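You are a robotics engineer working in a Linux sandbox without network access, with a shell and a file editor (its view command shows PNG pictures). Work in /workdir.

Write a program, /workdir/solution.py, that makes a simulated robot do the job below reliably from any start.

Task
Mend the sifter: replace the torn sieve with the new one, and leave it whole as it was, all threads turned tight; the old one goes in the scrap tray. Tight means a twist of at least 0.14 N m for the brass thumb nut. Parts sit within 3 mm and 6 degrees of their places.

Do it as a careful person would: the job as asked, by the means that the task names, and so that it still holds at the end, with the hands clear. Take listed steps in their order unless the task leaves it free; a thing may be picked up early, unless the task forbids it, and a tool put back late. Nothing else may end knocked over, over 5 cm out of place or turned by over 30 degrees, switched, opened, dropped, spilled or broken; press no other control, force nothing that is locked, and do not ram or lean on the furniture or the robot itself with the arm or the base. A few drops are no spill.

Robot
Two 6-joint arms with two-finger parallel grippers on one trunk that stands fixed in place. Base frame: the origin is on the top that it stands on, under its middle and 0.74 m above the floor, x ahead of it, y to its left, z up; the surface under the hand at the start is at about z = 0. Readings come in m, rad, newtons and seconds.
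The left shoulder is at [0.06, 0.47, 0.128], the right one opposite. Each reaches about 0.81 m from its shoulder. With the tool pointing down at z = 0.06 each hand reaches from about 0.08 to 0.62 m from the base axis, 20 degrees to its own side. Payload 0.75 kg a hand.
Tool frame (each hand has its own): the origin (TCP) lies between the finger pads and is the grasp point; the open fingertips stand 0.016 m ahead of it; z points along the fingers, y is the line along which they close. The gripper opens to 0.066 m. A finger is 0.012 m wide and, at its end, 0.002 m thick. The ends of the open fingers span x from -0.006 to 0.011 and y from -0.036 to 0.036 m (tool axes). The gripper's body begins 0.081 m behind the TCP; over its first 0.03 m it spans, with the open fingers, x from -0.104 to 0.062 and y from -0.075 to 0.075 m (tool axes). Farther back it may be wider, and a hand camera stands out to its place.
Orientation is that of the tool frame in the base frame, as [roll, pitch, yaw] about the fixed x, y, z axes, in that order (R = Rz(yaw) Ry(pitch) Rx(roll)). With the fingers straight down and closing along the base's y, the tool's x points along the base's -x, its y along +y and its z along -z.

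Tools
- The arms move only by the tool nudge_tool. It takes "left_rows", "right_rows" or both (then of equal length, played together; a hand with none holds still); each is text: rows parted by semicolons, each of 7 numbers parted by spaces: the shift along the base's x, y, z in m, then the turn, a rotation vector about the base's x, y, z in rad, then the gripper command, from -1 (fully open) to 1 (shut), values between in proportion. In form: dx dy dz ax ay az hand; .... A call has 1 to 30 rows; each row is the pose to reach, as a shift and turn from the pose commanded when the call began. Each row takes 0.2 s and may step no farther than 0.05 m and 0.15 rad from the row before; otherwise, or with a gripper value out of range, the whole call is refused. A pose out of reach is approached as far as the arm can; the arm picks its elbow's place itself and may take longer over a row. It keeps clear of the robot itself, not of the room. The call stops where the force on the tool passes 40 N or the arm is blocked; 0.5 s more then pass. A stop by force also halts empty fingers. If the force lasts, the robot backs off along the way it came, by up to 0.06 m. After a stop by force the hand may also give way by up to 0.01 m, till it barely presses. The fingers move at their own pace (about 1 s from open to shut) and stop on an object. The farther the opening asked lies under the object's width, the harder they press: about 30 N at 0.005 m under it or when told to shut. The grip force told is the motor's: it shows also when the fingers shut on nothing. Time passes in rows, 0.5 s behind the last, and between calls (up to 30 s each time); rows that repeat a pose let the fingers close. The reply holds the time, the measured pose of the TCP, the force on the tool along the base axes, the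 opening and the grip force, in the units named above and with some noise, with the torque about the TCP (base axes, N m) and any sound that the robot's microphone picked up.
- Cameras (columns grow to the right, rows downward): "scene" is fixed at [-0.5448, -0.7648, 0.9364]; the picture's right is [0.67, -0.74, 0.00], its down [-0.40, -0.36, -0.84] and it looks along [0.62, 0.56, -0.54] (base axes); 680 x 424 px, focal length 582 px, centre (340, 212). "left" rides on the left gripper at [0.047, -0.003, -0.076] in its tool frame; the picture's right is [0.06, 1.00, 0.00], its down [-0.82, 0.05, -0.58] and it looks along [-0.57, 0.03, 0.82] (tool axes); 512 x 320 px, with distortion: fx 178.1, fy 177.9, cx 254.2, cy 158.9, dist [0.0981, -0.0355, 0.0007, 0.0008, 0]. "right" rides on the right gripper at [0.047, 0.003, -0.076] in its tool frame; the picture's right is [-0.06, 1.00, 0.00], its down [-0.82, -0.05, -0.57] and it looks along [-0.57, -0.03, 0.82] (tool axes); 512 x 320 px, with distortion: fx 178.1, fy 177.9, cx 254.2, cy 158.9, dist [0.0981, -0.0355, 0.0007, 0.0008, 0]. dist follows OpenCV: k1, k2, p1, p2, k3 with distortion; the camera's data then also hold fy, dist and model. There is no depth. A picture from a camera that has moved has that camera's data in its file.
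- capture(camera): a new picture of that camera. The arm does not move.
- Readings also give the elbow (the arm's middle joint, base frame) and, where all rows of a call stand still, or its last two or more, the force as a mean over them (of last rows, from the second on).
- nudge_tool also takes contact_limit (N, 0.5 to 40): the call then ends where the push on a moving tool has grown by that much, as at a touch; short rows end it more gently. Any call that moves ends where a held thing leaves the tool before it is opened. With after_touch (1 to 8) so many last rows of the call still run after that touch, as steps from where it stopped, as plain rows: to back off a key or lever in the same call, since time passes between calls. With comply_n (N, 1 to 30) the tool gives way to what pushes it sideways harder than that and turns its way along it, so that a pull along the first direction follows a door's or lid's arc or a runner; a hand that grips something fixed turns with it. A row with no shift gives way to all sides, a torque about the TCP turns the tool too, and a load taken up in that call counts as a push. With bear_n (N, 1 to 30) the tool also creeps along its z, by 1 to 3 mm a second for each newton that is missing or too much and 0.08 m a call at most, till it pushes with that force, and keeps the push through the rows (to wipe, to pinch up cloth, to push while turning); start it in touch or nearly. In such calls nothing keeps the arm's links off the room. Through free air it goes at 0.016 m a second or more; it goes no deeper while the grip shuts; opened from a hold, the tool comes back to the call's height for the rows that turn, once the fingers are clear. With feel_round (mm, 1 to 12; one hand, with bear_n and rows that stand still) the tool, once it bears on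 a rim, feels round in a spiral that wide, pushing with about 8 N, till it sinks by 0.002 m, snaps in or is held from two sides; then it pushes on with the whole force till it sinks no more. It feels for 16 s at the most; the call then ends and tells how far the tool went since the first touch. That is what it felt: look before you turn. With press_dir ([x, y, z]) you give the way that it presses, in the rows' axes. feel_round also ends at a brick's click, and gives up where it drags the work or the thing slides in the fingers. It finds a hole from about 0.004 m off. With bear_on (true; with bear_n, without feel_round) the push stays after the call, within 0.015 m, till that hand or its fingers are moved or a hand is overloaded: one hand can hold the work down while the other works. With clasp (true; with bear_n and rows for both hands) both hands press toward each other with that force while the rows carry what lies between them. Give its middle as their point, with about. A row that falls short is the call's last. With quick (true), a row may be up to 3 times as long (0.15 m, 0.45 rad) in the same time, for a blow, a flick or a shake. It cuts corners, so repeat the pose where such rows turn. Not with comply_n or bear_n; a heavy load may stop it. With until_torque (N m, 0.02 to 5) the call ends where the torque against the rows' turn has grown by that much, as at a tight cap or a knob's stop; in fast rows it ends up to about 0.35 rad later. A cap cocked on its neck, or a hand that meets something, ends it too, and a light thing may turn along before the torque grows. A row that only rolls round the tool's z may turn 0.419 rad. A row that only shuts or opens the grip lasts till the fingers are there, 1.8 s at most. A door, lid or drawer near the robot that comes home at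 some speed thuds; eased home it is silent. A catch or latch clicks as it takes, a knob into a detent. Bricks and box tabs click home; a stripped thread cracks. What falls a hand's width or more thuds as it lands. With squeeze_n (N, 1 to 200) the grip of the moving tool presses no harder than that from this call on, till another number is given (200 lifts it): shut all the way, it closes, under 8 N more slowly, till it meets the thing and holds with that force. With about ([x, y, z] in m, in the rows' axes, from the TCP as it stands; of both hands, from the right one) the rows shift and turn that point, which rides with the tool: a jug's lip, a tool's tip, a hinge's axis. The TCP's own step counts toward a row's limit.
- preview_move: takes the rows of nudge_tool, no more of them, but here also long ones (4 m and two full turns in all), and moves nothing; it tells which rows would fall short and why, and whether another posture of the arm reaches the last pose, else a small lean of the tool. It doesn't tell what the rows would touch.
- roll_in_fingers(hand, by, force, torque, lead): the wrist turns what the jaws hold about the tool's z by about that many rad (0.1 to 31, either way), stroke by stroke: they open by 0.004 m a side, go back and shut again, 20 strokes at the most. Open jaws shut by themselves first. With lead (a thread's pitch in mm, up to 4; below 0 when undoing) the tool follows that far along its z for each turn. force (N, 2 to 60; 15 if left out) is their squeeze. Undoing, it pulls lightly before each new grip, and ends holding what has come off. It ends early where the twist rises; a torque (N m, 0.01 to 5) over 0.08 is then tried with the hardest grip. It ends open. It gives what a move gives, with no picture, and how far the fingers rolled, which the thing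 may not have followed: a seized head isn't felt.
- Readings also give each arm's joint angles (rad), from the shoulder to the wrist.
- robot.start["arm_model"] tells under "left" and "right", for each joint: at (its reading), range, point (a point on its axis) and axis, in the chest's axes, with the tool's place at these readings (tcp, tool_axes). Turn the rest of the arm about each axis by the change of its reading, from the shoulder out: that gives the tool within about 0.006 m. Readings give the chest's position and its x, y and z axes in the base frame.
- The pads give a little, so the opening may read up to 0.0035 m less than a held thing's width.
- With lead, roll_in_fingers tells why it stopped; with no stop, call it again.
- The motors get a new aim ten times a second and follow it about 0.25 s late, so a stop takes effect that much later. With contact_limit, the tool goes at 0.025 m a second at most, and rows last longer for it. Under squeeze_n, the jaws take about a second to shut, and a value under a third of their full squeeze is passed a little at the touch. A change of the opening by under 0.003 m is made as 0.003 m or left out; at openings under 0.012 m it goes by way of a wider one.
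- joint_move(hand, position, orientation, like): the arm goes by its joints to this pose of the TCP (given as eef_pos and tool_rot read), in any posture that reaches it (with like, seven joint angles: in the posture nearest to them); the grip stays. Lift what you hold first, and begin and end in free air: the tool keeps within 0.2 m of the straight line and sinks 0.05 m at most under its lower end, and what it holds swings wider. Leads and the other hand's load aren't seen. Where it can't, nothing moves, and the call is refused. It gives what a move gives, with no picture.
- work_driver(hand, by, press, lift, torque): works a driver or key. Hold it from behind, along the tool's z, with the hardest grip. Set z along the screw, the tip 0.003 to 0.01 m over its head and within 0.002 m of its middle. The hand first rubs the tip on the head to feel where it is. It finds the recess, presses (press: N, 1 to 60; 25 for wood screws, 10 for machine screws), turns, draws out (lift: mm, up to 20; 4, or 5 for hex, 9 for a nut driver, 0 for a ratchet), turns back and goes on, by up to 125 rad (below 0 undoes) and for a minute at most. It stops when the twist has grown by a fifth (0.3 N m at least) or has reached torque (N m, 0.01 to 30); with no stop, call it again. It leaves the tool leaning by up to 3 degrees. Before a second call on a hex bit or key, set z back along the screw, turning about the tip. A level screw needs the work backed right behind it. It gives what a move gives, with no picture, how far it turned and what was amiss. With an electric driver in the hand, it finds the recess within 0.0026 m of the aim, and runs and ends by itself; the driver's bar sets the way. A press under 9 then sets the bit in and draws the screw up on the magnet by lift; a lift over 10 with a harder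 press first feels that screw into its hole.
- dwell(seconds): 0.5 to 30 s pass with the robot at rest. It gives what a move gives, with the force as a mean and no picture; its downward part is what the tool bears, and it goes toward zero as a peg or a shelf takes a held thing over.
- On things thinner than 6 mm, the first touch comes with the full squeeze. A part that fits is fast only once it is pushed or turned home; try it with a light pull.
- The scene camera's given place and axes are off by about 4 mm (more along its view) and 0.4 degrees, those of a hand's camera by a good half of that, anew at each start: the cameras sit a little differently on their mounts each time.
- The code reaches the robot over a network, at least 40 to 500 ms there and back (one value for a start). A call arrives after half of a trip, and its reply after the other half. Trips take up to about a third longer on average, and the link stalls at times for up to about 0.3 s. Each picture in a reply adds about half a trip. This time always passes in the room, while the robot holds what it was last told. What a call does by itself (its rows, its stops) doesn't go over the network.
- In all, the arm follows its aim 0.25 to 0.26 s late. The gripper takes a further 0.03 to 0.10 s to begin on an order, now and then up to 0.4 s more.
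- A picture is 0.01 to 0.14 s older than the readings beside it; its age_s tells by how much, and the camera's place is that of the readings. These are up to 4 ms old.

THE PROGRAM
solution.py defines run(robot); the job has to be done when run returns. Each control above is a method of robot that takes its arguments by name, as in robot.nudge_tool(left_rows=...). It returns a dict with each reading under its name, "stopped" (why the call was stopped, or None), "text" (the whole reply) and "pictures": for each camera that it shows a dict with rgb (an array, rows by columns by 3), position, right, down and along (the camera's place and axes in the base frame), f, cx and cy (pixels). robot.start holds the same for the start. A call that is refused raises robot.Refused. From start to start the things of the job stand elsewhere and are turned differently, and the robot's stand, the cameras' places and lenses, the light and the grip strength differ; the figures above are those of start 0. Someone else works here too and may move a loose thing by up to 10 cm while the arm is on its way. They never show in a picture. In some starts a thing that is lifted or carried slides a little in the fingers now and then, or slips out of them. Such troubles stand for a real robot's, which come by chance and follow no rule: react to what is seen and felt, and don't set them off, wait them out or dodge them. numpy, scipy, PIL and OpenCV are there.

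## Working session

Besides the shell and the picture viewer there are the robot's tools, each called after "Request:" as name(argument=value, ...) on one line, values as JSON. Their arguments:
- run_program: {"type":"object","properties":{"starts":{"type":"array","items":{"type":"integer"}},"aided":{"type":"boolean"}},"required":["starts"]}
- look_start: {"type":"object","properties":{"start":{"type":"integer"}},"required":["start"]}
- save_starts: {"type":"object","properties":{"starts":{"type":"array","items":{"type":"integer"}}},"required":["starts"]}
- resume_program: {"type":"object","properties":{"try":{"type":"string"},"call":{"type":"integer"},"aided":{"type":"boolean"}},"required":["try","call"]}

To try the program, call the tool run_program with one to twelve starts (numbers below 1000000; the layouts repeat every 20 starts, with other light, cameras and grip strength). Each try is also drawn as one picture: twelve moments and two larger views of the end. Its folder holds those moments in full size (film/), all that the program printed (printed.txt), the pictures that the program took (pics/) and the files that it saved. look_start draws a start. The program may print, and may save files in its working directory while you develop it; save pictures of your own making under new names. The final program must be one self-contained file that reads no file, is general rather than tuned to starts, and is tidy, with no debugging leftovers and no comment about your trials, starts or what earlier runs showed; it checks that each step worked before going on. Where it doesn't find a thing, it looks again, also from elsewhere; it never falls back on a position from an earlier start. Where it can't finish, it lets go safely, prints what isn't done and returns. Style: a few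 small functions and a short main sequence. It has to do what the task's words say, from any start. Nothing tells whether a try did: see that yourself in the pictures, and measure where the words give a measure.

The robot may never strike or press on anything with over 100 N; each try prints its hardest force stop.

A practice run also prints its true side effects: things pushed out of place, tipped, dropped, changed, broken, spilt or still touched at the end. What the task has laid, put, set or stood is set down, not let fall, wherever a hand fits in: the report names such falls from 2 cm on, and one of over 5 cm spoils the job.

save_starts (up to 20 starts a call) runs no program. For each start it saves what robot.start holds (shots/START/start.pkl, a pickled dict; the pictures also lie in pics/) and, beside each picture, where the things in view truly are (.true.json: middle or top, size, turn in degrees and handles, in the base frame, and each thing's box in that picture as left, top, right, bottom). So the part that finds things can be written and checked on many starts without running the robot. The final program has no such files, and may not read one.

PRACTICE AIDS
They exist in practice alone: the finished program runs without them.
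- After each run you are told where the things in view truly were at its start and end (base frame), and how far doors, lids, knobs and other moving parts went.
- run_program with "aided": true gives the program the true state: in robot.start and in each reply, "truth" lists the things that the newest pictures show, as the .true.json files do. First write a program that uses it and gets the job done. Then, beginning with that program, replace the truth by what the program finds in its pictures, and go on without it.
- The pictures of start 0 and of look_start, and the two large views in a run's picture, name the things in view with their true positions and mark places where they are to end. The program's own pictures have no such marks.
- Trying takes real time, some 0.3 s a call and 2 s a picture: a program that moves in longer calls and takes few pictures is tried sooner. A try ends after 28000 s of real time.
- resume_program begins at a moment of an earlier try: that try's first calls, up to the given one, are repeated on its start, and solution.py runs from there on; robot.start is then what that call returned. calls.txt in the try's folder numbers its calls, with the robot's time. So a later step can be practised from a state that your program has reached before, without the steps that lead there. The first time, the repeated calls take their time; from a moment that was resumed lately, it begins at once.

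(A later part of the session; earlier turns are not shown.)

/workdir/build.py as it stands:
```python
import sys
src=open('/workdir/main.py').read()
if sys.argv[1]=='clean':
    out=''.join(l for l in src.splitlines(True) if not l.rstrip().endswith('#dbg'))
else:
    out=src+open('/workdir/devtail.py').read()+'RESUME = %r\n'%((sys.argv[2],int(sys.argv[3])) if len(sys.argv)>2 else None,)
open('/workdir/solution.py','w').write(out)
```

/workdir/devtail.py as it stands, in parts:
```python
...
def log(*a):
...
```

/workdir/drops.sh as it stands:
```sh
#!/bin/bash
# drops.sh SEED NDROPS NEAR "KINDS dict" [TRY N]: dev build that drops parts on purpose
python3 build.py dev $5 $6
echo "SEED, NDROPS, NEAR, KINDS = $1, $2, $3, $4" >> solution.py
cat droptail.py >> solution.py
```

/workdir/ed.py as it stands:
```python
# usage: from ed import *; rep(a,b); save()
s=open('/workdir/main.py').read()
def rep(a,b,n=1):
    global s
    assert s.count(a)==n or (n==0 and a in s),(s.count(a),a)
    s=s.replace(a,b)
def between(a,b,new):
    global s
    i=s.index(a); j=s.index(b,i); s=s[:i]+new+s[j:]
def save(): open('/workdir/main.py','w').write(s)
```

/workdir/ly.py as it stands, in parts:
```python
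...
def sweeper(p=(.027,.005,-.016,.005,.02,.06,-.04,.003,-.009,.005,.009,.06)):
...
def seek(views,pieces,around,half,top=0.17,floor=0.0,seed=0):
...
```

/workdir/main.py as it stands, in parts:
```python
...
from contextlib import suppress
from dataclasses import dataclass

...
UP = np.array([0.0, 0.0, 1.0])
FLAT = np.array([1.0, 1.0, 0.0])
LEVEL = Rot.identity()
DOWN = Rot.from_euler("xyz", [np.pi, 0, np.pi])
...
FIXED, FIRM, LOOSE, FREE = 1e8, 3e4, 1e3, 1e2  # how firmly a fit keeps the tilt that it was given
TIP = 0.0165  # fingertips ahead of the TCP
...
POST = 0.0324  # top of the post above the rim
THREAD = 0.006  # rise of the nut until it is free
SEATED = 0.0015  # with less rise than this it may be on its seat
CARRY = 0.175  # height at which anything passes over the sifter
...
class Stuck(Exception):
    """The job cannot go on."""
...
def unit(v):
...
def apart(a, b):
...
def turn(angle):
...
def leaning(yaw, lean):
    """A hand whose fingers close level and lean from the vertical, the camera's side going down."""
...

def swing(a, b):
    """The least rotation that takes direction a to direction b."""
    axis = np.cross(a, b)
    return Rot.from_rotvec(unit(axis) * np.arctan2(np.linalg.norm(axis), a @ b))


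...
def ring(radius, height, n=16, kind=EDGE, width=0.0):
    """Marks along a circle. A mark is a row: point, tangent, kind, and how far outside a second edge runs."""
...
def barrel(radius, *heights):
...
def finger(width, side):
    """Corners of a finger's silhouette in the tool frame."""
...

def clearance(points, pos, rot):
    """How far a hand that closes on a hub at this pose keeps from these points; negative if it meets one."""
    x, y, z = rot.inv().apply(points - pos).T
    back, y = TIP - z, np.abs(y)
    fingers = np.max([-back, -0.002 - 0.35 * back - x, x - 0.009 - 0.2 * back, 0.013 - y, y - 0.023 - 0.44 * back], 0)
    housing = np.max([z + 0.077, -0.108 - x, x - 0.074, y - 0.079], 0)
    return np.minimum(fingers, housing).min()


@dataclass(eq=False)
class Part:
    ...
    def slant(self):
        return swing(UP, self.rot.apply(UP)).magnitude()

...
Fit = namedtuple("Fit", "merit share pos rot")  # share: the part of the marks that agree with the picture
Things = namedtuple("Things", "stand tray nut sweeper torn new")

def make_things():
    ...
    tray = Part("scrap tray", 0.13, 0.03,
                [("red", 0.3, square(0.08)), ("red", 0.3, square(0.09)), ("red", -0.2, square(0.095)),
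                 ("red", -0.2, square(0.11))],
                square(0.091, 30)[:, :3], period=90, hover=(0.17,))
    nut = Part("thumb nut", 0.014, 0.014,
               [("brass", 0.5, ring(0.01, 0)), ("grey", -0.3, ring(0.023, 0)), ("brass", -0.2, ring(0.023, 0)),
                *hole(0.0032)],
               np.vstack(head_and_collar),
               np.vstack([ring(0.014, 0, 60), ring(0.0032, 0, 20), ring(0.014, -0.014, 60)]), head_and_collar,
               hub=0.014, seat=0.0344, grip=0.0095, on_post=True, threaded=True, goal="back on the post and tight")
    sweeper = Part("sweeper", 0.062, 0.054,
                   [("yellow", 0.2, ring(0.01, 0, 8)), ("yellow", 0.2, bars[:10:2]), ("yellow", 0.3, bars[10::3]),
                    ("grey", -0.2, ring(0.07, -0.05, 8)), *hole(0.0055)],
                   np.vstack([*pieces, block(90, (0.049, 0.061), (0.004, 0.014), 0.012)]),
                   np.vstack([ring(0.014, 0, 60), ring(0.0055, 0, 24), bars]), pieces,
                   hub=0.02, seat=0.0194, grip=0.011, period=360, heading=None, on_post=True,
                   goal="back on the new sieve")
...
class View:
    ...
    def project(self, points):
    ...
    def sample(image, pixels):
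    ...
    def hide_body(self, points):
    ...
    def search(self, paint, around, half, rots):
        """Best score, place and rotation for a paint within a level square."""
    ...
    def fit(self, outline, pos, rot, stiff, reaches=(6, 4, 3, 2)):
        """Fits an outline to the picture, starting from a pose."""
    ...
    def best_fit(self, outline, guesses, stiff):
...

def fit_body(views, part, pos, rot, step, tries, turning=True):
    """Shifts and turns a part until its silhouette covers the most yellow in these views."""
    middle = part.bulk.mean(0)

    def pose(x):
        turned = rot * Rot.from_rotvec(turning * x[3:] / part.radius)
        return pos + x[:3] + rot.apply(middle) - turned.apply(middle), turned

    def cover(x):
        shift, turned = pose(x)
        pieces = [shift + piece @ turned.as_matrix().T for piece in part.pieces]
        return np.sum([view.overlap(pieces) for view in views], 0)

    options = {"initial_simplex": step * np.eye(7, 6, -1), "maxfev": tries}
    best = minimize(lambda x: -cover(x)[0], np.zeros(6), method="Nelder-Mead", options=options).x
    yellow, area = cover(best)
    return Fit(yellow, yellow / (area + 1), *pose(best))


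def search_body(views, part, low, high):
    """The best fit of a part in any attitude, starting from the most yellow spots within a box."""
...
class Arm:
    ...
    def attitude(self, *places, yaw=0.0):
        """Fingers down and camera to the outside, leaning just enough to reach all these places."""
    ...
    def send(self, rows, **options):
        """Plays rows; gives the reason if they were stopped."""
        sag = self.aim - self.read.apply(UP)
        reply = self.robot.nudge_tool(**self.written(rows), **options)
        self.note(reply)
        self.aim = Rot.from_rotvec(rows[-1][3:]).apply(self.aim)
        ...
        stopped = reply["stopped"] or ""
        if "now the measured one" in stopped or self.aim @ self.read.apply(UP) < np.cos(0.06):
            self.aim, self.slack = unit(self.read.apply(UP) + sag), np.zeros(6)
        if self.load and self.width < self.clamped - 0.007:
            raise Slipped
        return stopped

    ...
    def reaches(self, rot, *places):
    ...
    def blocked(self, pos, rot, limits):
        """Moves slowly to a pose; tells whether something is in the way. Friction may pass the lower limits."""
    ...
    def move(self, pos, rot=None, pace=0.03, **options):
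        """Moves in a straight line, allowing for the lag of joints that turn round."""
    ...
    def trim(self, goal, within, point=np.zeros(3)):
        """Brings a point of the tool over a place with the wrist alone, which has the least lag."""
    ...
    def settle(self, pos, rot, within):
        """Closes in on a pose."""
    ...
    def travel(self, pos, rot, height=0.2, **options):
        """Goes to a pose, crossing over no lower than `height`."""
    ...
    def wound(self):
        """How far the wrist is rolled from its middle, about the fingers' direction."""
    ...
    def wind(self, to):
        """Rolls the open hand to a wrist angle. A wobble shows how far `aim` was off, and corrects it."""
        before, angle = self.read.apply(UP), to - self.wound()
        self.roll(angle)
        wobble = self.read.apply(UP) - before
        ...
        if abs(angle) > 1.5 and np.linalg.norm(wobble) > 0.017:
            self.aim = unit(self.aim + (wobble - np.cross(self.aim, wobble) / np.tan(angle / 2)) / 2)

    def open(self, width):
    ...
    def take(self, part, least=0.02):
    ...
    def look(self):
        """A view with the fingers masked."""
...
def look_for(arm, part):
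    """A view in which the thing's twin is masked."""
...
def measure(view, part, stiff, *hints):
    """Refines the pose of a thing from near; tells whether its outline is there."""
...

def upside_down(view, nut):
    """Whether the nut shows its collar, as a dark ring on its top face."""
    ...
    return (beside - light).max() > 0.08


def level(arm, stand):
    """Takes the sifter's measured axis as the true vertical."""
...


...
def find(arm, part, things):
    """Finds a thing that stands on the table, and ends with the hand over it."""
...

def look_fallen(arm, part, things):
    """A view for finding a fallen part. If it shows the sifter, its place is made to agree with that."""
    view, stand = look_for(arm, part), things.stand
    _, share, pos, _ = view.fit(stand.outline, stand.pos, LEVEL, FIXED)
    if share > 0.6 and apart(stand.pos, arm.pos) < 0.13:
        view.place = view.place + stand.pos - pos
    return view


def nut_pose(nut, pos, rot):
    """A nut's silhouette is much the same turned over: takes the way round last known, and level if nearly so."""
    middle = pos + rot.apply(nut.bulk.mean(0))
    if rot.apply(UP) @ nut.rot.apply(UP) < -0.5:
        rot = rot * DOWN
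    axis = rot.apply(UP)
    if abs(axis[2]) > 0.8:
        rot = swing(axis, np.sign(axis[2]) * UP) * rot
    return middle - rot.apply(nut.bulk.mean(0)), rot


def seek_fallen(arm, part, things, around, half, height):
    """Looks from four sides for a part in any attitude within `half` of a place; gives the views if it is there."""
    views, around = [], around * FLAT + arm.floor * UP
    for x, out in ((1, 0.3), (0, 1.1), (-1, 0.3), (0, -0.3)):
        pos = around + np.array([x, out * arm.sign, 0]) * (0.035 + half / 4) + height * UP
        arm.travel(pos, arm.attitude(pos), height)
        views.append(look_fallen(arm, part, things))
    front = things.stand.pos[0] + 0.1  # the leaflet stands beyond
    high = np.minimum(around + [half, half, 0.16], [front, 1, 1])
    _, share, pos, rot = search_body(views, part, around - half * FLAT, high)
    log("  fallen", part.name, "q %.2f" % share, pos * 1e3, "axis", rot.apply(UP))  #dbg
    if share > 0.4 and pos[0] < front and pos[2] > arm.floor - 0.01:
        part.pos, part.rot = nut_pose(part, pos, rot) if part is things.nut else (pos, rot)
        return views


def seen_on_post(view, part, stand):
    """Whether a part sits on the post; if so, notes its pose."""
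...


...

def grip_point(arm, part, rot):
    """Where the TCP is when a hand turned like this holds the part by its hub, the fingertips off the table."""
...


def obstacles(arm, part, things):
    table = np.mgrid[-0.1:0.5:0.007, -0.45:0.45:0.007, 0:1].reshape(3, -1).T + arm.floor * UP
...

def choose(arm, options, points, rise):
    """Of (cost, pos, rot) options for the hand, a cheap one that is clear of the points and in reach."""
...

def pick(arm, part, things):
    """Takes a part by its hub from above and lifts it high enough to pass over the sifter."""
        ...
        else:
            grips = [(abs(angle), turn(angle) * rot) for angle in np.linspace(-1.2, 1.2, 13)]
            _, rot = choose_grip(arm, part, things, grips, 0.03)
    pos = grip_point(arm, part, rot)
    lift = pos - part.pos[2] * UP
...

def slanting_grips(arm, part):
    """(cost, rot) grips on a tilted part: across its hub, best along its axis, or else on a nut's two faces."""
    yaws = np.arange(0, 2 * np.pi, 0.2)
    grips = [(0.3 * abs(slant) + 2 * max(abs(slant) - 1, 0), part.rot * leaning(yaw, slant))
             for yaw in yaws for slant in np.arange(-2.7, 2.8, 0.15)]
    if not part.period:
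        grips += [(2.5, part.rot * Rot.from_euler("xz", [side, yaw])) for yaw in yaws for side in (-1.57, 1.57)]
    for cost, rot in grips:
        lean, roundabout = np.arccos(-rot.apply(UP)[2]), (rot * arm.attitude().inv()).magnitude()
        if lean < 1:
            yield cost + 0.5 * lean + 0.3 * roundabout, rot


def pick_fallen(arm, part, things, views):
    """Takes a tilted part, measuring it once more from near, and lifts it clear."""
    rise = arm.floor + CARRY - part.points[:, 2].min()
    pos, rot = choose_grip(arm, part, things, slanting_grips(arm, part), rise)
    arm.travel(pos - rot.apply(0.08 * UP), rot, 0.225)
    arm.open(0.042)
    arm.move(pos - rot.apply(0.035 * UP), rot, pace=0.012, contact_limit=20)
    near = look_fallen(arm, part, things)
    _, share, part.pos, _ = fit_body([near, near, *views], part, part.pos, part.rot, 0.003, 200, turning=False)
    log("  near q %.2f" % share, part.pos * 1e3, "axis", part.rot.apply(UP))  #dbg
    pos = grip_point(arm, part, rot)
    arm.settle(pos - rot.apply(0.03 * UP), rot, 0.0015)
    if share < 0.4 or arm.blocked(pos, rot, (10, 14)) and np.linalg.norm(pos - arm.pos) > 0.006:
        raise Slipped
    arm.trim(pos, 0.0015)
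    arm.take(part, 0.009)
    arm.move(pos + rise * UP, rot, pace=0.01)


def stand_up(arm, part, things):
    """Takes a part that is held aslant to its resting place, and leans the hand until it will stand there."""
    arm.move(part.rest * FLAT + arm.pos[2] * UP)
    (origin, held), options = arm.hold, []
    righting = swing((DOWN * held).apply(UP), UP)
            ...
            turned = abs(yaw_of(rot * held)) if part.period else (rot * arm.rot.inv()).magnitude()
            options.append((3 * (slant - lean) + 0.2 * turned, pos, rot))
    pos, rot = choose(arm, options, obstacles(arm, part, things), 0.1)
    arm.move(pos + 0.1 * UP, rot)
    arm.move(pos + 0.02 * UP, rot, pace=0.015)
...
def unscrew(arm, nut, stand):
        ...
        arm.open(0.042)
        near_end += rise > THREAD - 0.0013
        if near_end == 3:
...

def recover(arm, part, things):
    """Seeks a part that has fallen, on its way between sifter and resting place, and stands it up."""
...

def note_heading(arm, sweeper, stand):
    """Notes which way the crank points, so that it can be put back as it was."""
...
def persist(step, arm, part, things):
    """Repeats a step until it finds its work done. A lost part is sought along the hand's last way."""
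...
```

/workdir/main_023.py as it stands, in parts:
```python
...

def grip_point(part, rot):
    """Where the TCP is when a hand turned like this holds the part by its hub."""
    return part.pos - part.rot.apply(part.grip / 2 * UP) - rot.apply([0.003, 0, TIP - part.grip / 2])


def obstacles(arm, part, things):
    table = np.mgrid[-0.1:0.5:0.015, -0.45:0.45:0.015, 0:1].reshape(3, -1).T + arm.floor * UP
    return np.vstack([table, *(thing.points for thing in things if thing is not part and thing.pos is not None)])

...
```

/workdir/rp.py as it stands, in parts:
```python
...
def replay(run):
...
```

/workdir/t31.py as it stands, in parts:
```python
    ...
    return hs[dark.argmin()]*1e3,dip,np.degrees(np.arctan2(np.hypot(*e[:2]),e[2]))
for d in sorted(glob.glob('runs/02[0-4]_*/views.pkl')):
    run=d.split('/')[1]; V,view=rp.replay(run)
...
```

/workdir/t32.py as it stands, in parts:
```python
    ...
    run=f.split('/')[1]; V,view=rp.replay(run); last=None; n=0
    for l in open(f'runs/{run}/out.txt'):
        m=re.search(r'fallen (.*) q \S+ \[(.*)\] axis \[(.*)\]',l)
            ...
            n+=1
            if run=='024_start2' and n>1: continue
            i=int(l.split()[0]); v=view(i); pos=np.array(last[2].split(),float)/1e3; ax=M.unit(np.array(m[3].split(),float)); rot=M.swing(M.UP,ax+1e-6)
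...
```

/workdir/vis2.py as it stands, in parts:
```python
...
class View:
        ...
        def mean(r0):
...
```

View /workdir/tmp/a.png

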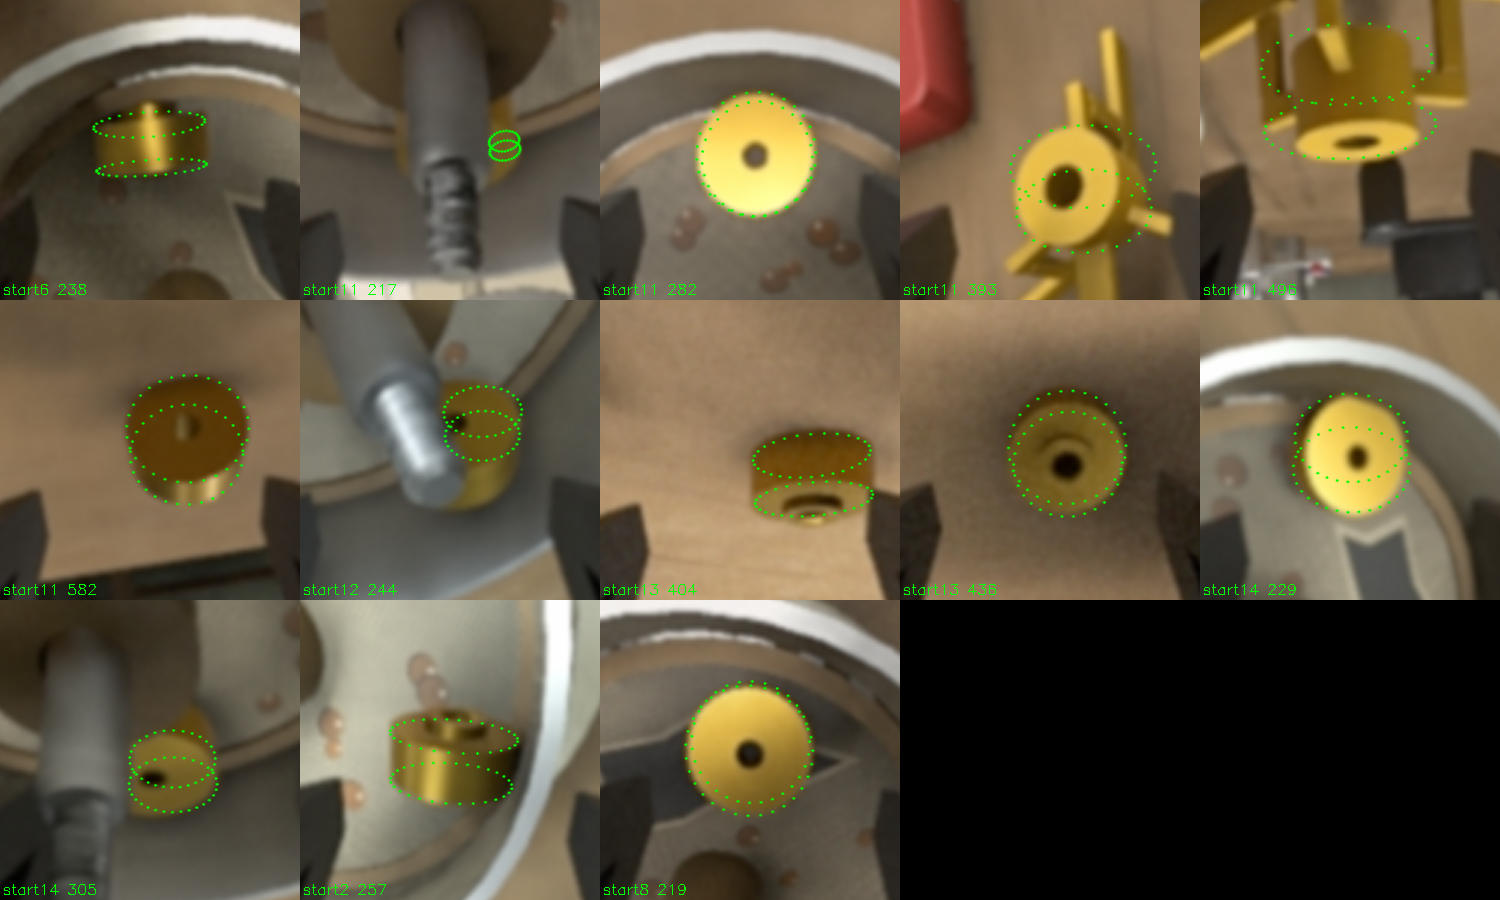

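```bash
cd /workdir && cp main.py main_024.py && python3 - <<'E'
from ed import *
rep('''def swing(a, b):
    """The least rotation that takes direction a to direction b."""
    axis = np.cross(a, b)
    return Rot.from_rotvec(unit(axis) * np.arctan2(np.linalg.norm(axis), a @ b))
''','''def angle_between(a, b):
    return np.arctan2(np.linalg.norm(np.cross(a, b)), a @ b)


def swing(a, b):
    """The least rotation that takes direction a to direction b."""
    return Rot.from_rotvec(unit(np.cross(a, b)) * angle_between(a, b))
''')
rep("return swing(UP, self.rot.apply(UP)).magnitude()","return angle_between(UP, self.rot.apply(UP))")
between("def clearance(","@dataclass",'''def clearance(points, grip):
    """How far a hand at this grip keeps from these points; negative if it meets one."""
    x, y, z = grip.rot.inv().apply(points - grip.pos).T
    back, out = TIP - z, np.abs(y) - grip.opening / 2
    fingers = [-back, -0.002 - 0.35 * back - x, x - 0.009 - 0.2 * back, -0.007 - out, out - 0.002 - 0.44 * back]
    housing = [z + 0.077, -0.108 - x, x - 0.074, np.abs(y) - 0.079]
    return min(np.max(fingers, 0).min(), np.max(housing, 0).min())


''')
rep('''Things = namedtuple(''','''Grip = namedtuple("Grip", "cost pos rot opening")
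Things = namedtuple(''')
# fit_body
rep('''def fit_body(views, part, pos, rot, step, tries, turning=True):
    """Shifts and turns a part until its silhouette covers the most yellow in these views."""''','''def fit_body(views, part, pos, rot, step, tries, ways=np.eye(6)):
    """Shifts and turns a part along these ways until its silhouette covers the most yellow in these views."""''')
rep('''        turned = rot * Rot.from_rotvec(turning * x[3:] / part.radius)
        return pos + x[:3] + rot.apply(middle) - turned.apply(middle), turned
''','''        shift, spin = np.split(x @ ways, 2)
        turned = rot * Rot.from_rotvec(spin / part.radius)
        return pos + shift + rot.apply(middle) - turned.apply(middle), turned
''')
rep('''step * np.eye(7, 6, -1), "maxfev": tries}
    best = minimize(lambda x: -cover(x)[0], np.zeros(6),''','''step * np.eye(len(ways) + 1, len(ways), -1), "maxfev": tries}
    best = minimize(lambda x: -cover(x)[0], np.zeros(len(ways)),''')
# arm aim
rep('''        if "now the measured one" in stopped or self.aim @ self.read.apply(UP) < np.cos(0.06):
            self.aim, self.slack = unit(self.read.apply(UP) + sag), np.zeros(6)
''','''        if "now the measured one" in stopped or angle_between(self.aim, self.read.apply(UP)) > 0.06:
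            self.aim, self.slack = unit(self.read.apply(UP) + sag.clip(-0.02, 0.02)), np.zeros(6)
''')
rep('''        before, angle = self.read.apply(UP), to - self.wound()
''','''        aim, before, angle = self.aim, self.read.apply(UP), to - self.wound()
''')
rep("self.aim = unit(self.aim + (wobble - np.cross(self.aim, wobble) / np.tan(angle / 2)) / 2)","self.aim = unit(aim + (wobble - np.cross(aim, wobble) / np.tan(angle / 2)) / 2)")
# finding
between('def upside_down(','def level(','''def shows_collar(view, nut):
    """Whether the nut's upper face has the dark ring of its collar."""
    ways = turn(np.arctan2(*(view.place - nut.pos)[1::-1]) + np.linspace(-0.9, 0.9, 9)[:, None]).apply([1.0, 0, 0])
    spots = nut.pos + np.arange(0.003, 0.0111, 0.0005)[:, None, None] * ways
    light = view.sample(view.tone["light"], view.project(spots)).mean(1)
    beside = np.minimum(np.maximum.accumulate(light), np.maximum.accumulate(light[::-1])[::-1])
    log("  collar %.3f" % (beside - light).max())  #dbg
    return (beside - light).max() > 0.06


def upside_down(arm, nut):
    """Looks at the nut under the hand from above and from a slant."""
    for out in (0, 0.03, 0.03):
        arm.move(arm.pos + arm.rot.apply([out, 0, 0]))
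        view = arm.look()
        if measure(view, nut, FIRM) and shows_collar(view, nut):
            return True
            pass  #dbg
    return False


''')
rep('''            pass  #dbg
''','')
between('def look_fallen(','def seen_on_post(','''def look_fallen(arm, part, things):
    """A view for finding a fallen part, and by how much it was shifted to agree with the sifter if it shows that."""
    view, stand = look_for(arm, part), things.stand
    _, share, pos, _ = view.fit(stand.outline, stand.pos, LEVEL, FIXED)
    shift = (stand.pos - pos) * (share > 0.6 and apart(stand.pos, arm.pos) < 0.13)
    view.place = view.place + shift
    view.hide_body(stand.pos + barrel(0.005, 0, POST))
    if part is things.nut:
        view.hide_body(stand.pos + barrel(0.014, 0, -0.03))
    return view, shift


def seek_fallen(arm, part, things, around, half, height):
    """Looks from four sides for a part in any attitude within `half` of a place; tells whether it is there."""
    views, around = [], around * FLAT + arm.floor * UP
    for x, out in ((1, 0.3), (0, 1.1), (-1, 0.3), (0, -0.3)):
        pos = around + np.array([x, out * arm.sign, 0]) * (0.035 + half / 4) + height * UP
        arm.travel(pos, arm.attitude(pos), height)
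        views.append(look_fallen(arm, part, things)[0])
    front = things.stand.pos[0] + 0.1  # the leaflet stands beyond
    high = np.minimum(around + [half, half, 0.16], [front, 1, 1])
    _, share, pos, rot = search_body(views, part, around - half * FLAT, high)
    log("  fallen", part.name, "q %.2f" % share, pos * 1e3, "axis", rot.apply(UP))  #dbg
    if share < 0.4 or pos[0] > front or pos[2] < arm.floor - 0.015:
        return False
    part.pos, part.rot = pos, rot
    if part is things.nut:  # if it lies on a face, its outline tells that better than its silhouette
        flat = replace(part, pos=part.points.mean(0) + part.hub / 2 * UP, rot=LEVEL)
        if sum(measure(view, flat, FIRM) for view in views) > 1:
            part.pos, part.rot = flat.pos, LEVEL
    return True


''')
rep("from dataclasses import dataclass","from dataclasses import dataclass, replace")
# handling
between('def grip_point(','def obstacles(','''def grip_point(part, rot):
    """Where the TCP is when a hand turned like this holds the part by its hub, the fingertips off the ground."""
    pos = part.pos - part.rot.apply(part.grip / 2 * UP) - rot.apply([0.003, 0, TIP - part.grip / 2])
    tips = pos + rot.apply(np.vstack([finger(0.035, 1), finger(0.035, -1)]))
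    return pos + max(part.points[:, 2].min() + 0.002 - tips[:, 2].min(), 0) * UP


''')
rep("grip_point(arm, part, rot)","grip_point(part, rot)",0)
between('def choose(','def pick(','''def choose(arm, grips, points, rise):
    """A grip that is cheap, clear of the points and in reach."""
    for grip in sorted(grips, key=lambda grip: 0.004 * grip.cost - min(clearance(points, grip), 0.008))[:150]:
        if arm.reaches(grip.rot, grip.pos + rise * UP, grip.pos):
            log("  chose %.2f" % grip.cost, "clear %.1f" % (1e3 * clearance(points, grip)), grip.pos * 1e3, "z", grip.rot.apply(UP), "x", grip.rot.apply([1, 0, 0]), grip.opening)  #dbg
            return grip
    raise Stuck("a part lies out of reach")


def choose_grip(arm, part, things, options, rise):
    """Of (cost, rot, opening) options, a grip that keeps clear of the other things and of the part's own limbs."""
    points = np.vstack([obstacles(arm, part, things), part.points[apart(part.bulk, 0) > 0.015]])
    return choose(arm, [Grip(cost, grip_point(part, rot), rot, opening) for cost, rot, opening in options], points, rise)


''')
rep('''            grips = [(abs(angle), turn(angle) * rot) for angle in np.linspace(-1.2, 1.2, 13)]
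            _, rot = choose_grip(arm, part, things, grips, 0.03)
''','''            options = [(abs(angle), turn(angle) * rot, 0.042) for angle in np.linspace(-1.2, 1.2, 13)]
            rot = choose_grip(arm, part, things, options, 0.03).rot
''')
between('def slanting_grips(','def stand_up(','''def slanting_grips(arm, part):
    """Ways to take a tilted part: across its hub, best along its axis, or else by a nut's two faces."""
    yaws = np.arange(0, 2 * np.pi, 0.2)
    options = [(0.3 * abs(slant) + 2 * max(abs(slant) - 1, 0), part.rot * leaning(yaw, slant), 0.04)
               for yaw in yaws for slant in np.arange(-2.7, 2.8, 0.15)]
    if not part.period:
        options += [(2, part.rot * Rot.from_euler("xz", [side, yaw]), 0.026) for yaw in yaws for side in (-1.57, 1.57)]
    for cost, rot, opening in options:
        lean, roundabout = angle_between(-UP, rot.apply(UP)), (rot * arm.attitude().inv()).magnitude()
        if lean < 1:
            yield cost + 0.5 * lean + 0.3 * roundabout, rot, opening


def pick_fallen(arm, part, things):
    """Takes a tilted part, sighting it once more from near, and lifts it clear."""
    rise = arm.floor + CARRY - part.points[:, 2].min()
    _, pos, rot, opening = choose_grip(arm, part, things, slanting_grips(arm, part), rise)
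    arm.travel(pos - rot.apply(0.08 * UP), rot, 0.225)
    arm.open(0.042)
    arm.move(pos - rot.apply(0.035 * UP), rot, pace=0.012, contact_limit=20)
    view, shift = look_fallen(arm, part, things)
    across_view = np.c_[swing(UP, part.pos - view.place).apply(np.eye(3)[:2]), np.zeros((2, 3))]
    _, share, pos, _ = fit_body([view], part, part.pos, part.rot, 0.005, 100, across_view)
    part.pos = pos - shift
    log("  near q %.2f" % share, part.pos * 1e3, "axis", part.rot.apply(UP), "shift", shift * 1e3)  #dbg
    pos = grip_point(part, rot)
    arm.open(opening)
    arm.settle(pos - rot.apply(0.03 * UP), rot, 0.0015)
    if share < 0.4 or arm.blocked(pos, rot, (10, 14)) and np.linalg.norm(pos - arm.pos) > 0.006:
        raise Slipped
    arm.trim(pos, 0.0015)
    arm.take(part, 0.009)
    arm.move(pos + rise * UP, rot, pace=0.01)


''')
rep('''    (origin, held), options = arm.hold, []''','''    (origin, held), grips = arm.hold, []''')
rep('''            options.append((3 * (slant - lean) + 0.2 * turned, pos, rot))
    pos, rot = choose(arm, options, obstacles(arm, part, things), 0.1)
''','''            grips.append(Grip(3 * (slant - lean) + 0.2 * turned, pos, rot, 0.05))
    _, pos, rot, _ = choose(arm, grips, obstacles(arm, part, things), 0.1)
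''')
# job
between('def recover(','def note_heading(','''def seek(arm, part, things):
    """Seeks a part that has fallen on its way between sifter and resting place."""
    sifter = things.stand.pos
    places = [sifter, (sifter + part.rest) / 2, part.rest, sifter + [-0.04, 0.2 * arm.sign, 0]]
    for around in sorted(places, key=lambda place: apart(place, part.pos)):
        if part is things.nut and (around is sifter or not things.sweeper.on_post):
            persist(take_off, arm, things.sweeper, things)
        if seek_fallen(arm, part, things, around, 0.13, 0.225):
            points = np.vstack([part.points, obstacles(arm, part, things)])
            height = max(points[apart(points, part.pos) < 0.13, 2].max() + 0.04, 0.12) - arm.floor
            if seek_fallen(arm, part, things, part.points.mean(0), 0.02, height):
                return
    raise Stuck(f"the {part.name} was not found")


def find_upright(arm, part, things):
    """Finds nut or sweeper on the table, and stands it up if it has fallen over."""
    for _ in range(7):
        try:
            find(arm, part, things)
            if not (part is things.nut and part.dropped and upside_down(arm, part)):
                return
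            part.pos, part.rot = part.pos - 0.0105 * UP, DOWN
        except Stuck:
            seek(arm, part, things)
        part.dropped = True
        pick_fallen(arm, part, things)
        stand_up(arm, part, things)
    raise Stuck(f"the {part.name} could not be stood up")


def locate(arm, part, things):
    """Finds a part on the post, if it may be there, or else on the table."""
    stand = things.stand
    if part.on_post or apart(part.pos, stand.pos) < stand.radius:
        for _ in range(2):
            find(arm, stand, things)
            if seen_on_post(arm.look(), part, stand):
                return
        part.pos = stand.pos
    (find if part.wide else find_upright)(arm, part, things)


''')
save()
E
python3 dry.py; cat t24.py
```

```text
undefined set()
unused ['run', '__init__', '__init__']
long [802]
import rp,glob,os,numpy as np,main as M,collections
M.log=lambda *a:None
C=collections.Counter()
for d in sorted(glob.glob('runs/02[012]_*')):
    run=os.path.basename(d); V,view=rp.replay(run); last=None
    for i,x in V.items():
        u=[u for u in x['uses'] if u['kind']=='measure' and u['name']=='sifter' and u['stiff']==M.FREE and u['out'][0]]
        if not u or x['pos'][2]>0.195 or not x['truth']: continue
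        tr={t['name']:t for t in x['truth']}
        def on(n): return n in tr and 'sifter stand' in tr and M.apart(np.array(tr[n]['centre']),np.array(tr['sifter stand']['centre']))<.005
        state=''.join(c for c,n in zip('tnsN',('torn sieve','new sieve','yellow sweeper','brass thumb nut')) if on(n))
        if (state,x['side'])==last: continue
        last=state,x['side']; v=view(i); T=M.make_things(); T.stand.pos=u[0]['out'][1]
        for part in (T.torn,T.new,T.sweeper,T.nut): C[part.name,state,bool(M.seen_on_post(v,part,T.stand))]+=1
for k in sorted(C): print(k,C[k])
```

```bash
cd /workdir && python3 - <<'E'
from ed import *
rep('''    part.pos = pos - shift
    log("  near q %.2f" % share, part.pos * 1e3, "axis", part.rot.apply(UP), "shift", shift * 1e3)  #dbg
    pos = grip_point(part, rot)
''','''    log("  near q %.2f" % share, (pos - part.pos) * 1e3, "axis", part.rot.apply(UP), "shift", shift * 1e3)  #dbg
    if share < 0.05 or np.linalg.norm(pos - part.pos) > 0.025:
        raise Slipped
    part.pos = pos - shift
    pos = grip_point(part, rot)
''')
rep("    if share < 0.4 or arm.blocked(pos, rot, (10, 14))","    if arm.blocked(pos, rot, (10, 14))")
rep('''    return choose(arm, [Grip(cost, grip_point(part, rot), rot, opening) for cost, rot, opening in options], points, rise)''','''    grips = [Grip(cost, grip_point(part, rot), rot, opening) for cost, rot, opening in options]
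    return choose(arm, grips, points, rise)''')
save()
E
cat > t33.py <<'E'
# flat test on the seek views; outline variants
import rp,glob,re,numpy as np,main as M,collections
from dataclasses import replace
M.log=lambda *a:None
T=M.make_things(); O={h:np.vstack([M.ring(.014,0,60),M.ring(.0032,0,20),M.ring(.014,-h,60)]) for h in (.014,.0105)}
E=collections.defaultdict(list)
for f in sorted(glob.glob('runs/02[0-4]_*/views.pkl')):
    run=f.split('/')[1]; V,view=rp.replay(run); n=0
    for l in open(f'runs/{run}/out.txt'):
        m=re.search(r'fallen thumb nut q (\S+) \[(.*)\] axis \[(.*)\]',l); i=int(l.split()[0]) if m else 0
        if m and i in V and V[i]['pos'][2]<.21 and float(m[1])>.4 and run>'023':
            n+=1
            if run=='024_start2' and n>1: continue
            ids=[k for k in V if k<=i][-4:]; mid=np.array(m[2].split(),float)/1e3-.007*M.unit(np.array(m[3].split(),float)); t=[t for k in ids for t in V[k]['truth'] if 'nut' in t['name']][-1:]
            res=[]
            for h in O:
                flat=replace(T.nut,pos=mid+.007*M.UP,rot=M.LEVEL,outline=O[h]); res.append(''.join('x' if M.measure(view(k),flat,M.FIRM) else '.' for k in ids)); res.append(flat.pos*1e3)
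            print(run,i,t and (t[0]['centre'],t[0]['tilt']),*res)
    for i,x in V.items():
        u=[u for u in x['uses'] if u['kind']=='post' and u['name']=='thumb nut' and u['out'][0]]; t=[t for t in x['truth'] or [] if 'nut' in t['name']]
        if u and t and t[0]['tilt']<5 and i%3==0:
            v=view(i); seat=u[0]['stand']+T.nut.seat*M.UP
            for h in O:
                f=v.best_fit(O[h],[(seat+r*M.UP,M.LEVEL) for r in (0,.003,.006)],M.FIRM); E[h].append([f.share,(f.pos[2]-seat[2]-t[0]['centre'][2]+.132)*1e3,1e3*M.apart(f.pos,seat)])
np.set_printoptions(precision=2)
for h in O: print(h,len(E[h]),np.percentile(E[h],[0,5,50,95,100],0).T.tolist().__repr__()[:0],'\n',np.percentile(E[h],[0,5,50,95,100],0).T)
E
python3 t33.py
```

```text
023_start6 231 ([0.235, -0.053, 0.081], 90) .... [232.8 -45.8  87.7] .... [232.8 -45.8  87.7]
024_start11 210 ([0.367, -0.016, 0.075], 0) xxxx [367.4 -12.2  83. ] xxxx [367.4 -12.3  83.2]
024_start11 275 ([0.367, -0.016, 0.075], 0) xxxx [367.6 -11.8  82.9] xxxx [367.6 -11.9  83.2]
024_start11 385 ([0.067, -0.239, 0.013], 90) xx.x [166.1 -81.2  55.8] xx.x [166.1 -81.1  55.5]
024_start11 489 ([0.067, -0.239, 0.013], 90) xxxx [174.1 -81.1  55.5] xx.x [173.9 -81.8  57.4]
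024_start11 575 ([0.067, -0.24, 0.013], 90) .... [  63.6 -229.3   15.5] .... [  63.6 -229.3   15.5]
024_start12 237 ([0.337, 0.039, 0.081], 90) .... [ 339.4   39.4   85.6] .... [ 339.4   39.4   85.6]
024_start13 397 ([0.01, -0.206, 0.007], 180) xxxx [  24.1 -204.1   11.1] xxxx [  24.1 -204.1   11.2]
024_start13 429 ([0.01, -0.206, 0.007], 180) xxxx [  24.2 -204.3   10.9] xxxx [  24.2 -204.3   10.9]
024_start14 222 ([0.272, -0.093, 0.075], 0) xxxx [ 274.5 -100.7   84.4] xxxx [ 274.5 -100.6   84.2]
024_start14 298 ([0.27, -0.079, 0.075], 0) xxxx [272.8 -85.2  82.6] xxxx [272.8 -85.2  82.5]
024_start2 219 ([0.366, 0.051, 0.081], 90) .... [ 365.3   46.6   86. ] .... [ 365.3   46.6   86. ]
024_start8 212 ([0.235, 0.073, 0.075], 0) xxxx [ 234.4   77.2   84.1] xxxx [ 234.4   77.2   84.1]
0.014 158  
 [[ 0.71  0.73  0.78  0.87  0.95]
 [-1.03 -0.62  0.31  1.2   1.78]
 [ 0.07  0.13  0.51  1.08  1.53]]
0.0105 158  
 [[ 0.75  0.82  0.92  0.97  0.99]
 [-0.74 -0.28  0.45  1.26  1.62]
 [ 0.09  0.14  0.54  0.92  1.37]]
```

```bash
cd /workdir && python3 - <<'E'
from ed import *
rep("ring(0.014, -0.014, 60)]), head_and_collar,","ring(0.014, -0.0105, 60)]), head_and_collar,")
save()
E
cat > t34.py <<'E'
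import rp,glob,re,numpy as np,main as M
M.log=lambda *a:None
T=M.make_things(); A=[];B=[];C=[]
for f in sorted(glob.glob('runs/02[0-4]_*/views.pkl')):
    run=f.split('/')[1]; V,view=rp.replay(run); L=open(f'runs/{run}/out.txt').read().split('\n')
    def rise(i):
        k=max(k for k in V if k<=i and any(u['kind']=='post' for u in V[k]['uses'])); u=[u for u in V[k]['uses'] if u['kind']=='post'][0]
        T.stand.pos=u['stand']; M.seen_on_post(view(k),T.nut,T.stand); return round((T.nut.pos[2]-u['stand'][2]-T.nut.seat)*1e3,1)
    u=[int(l.split()[0]) for l in L if ' undo ' in l]; t=[int(l.split()[0]) for l in L if re.search('screw \d+ False True',l)]
    if u and u[-1]<max(V): A.append(rise(u[0])); C.append((len(u),rise(u[-1])))
    if t and t[-1]<max(V): B.append(rise(t[-1]))
print(sorted(map(float,A))); print(sorted(map(float,B))); print(sorted((a,float(b)) for a,b in C))
E
python3 t34.py 2>/dev/null
```

```text
[-0.1, -0.1, -0.1, -0.0, 0.1, 0.1, 0.1, 0.2, 0.2, 0.3, 0.4, 0.4, 0.5, 0.5, 0.6, 0.6, 0.6, 0.6, 0.6, 0.6, 0.6, 0.7, 0.8, 0.8, 0.8, 0.9, 0.9, 0.9, 0.9]
[]
[(8, 6.3), (8, 6.6), (9, 6.0), (9, 6.2), (9, 6.3), (9, 6.4), (9, 6.4), (9, 6.4), (9, 6.5), (9, 6.5), (9, 6.5), (9, 6.6), (9, 6.6), (9, 6.6), (9, 6.6), (9, 6.6), (9, 6.6), (9, 6.7), (9, 6.8), (9, 6.8), (9, 6.8), (9, 6.9), (9, 7.1), (10, 5.8), (10, 5.8), (10, 6.2), (10, 6.2), (10, 6.3), (12, 6.1)]
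```

```bash
cd /workdir && python3 - <<'E'
from ed import *
rep("SEATED = 0.0015 ","SEATED = 0.002 ")
rep("near_end += rise > THREAD - 0.0013","near_end += rise > THREAD - 0.001")
save()
E
cat >> droptail.py <<'E'
_upside = upside_down
def upside_down(arm, nut):
    r = _upside(arm, nut)
    if not COUNT.get('flip') and zlib.crc32(np.asarray(arm.robot.start['pictures']['scene']['rgb']).tobytes()) % 2:
        COUNT['flip'] = 1; log('DROP forced flip'); return True
    return r
E
python3 dry.py; ./drops.sh 12 1 0.55 "{('take_off','thumb nut'):3,('put_on','thumb nut'):2}"
```

```text
undefined set()
unused ['run', '__init__', '__init__']
long []
```

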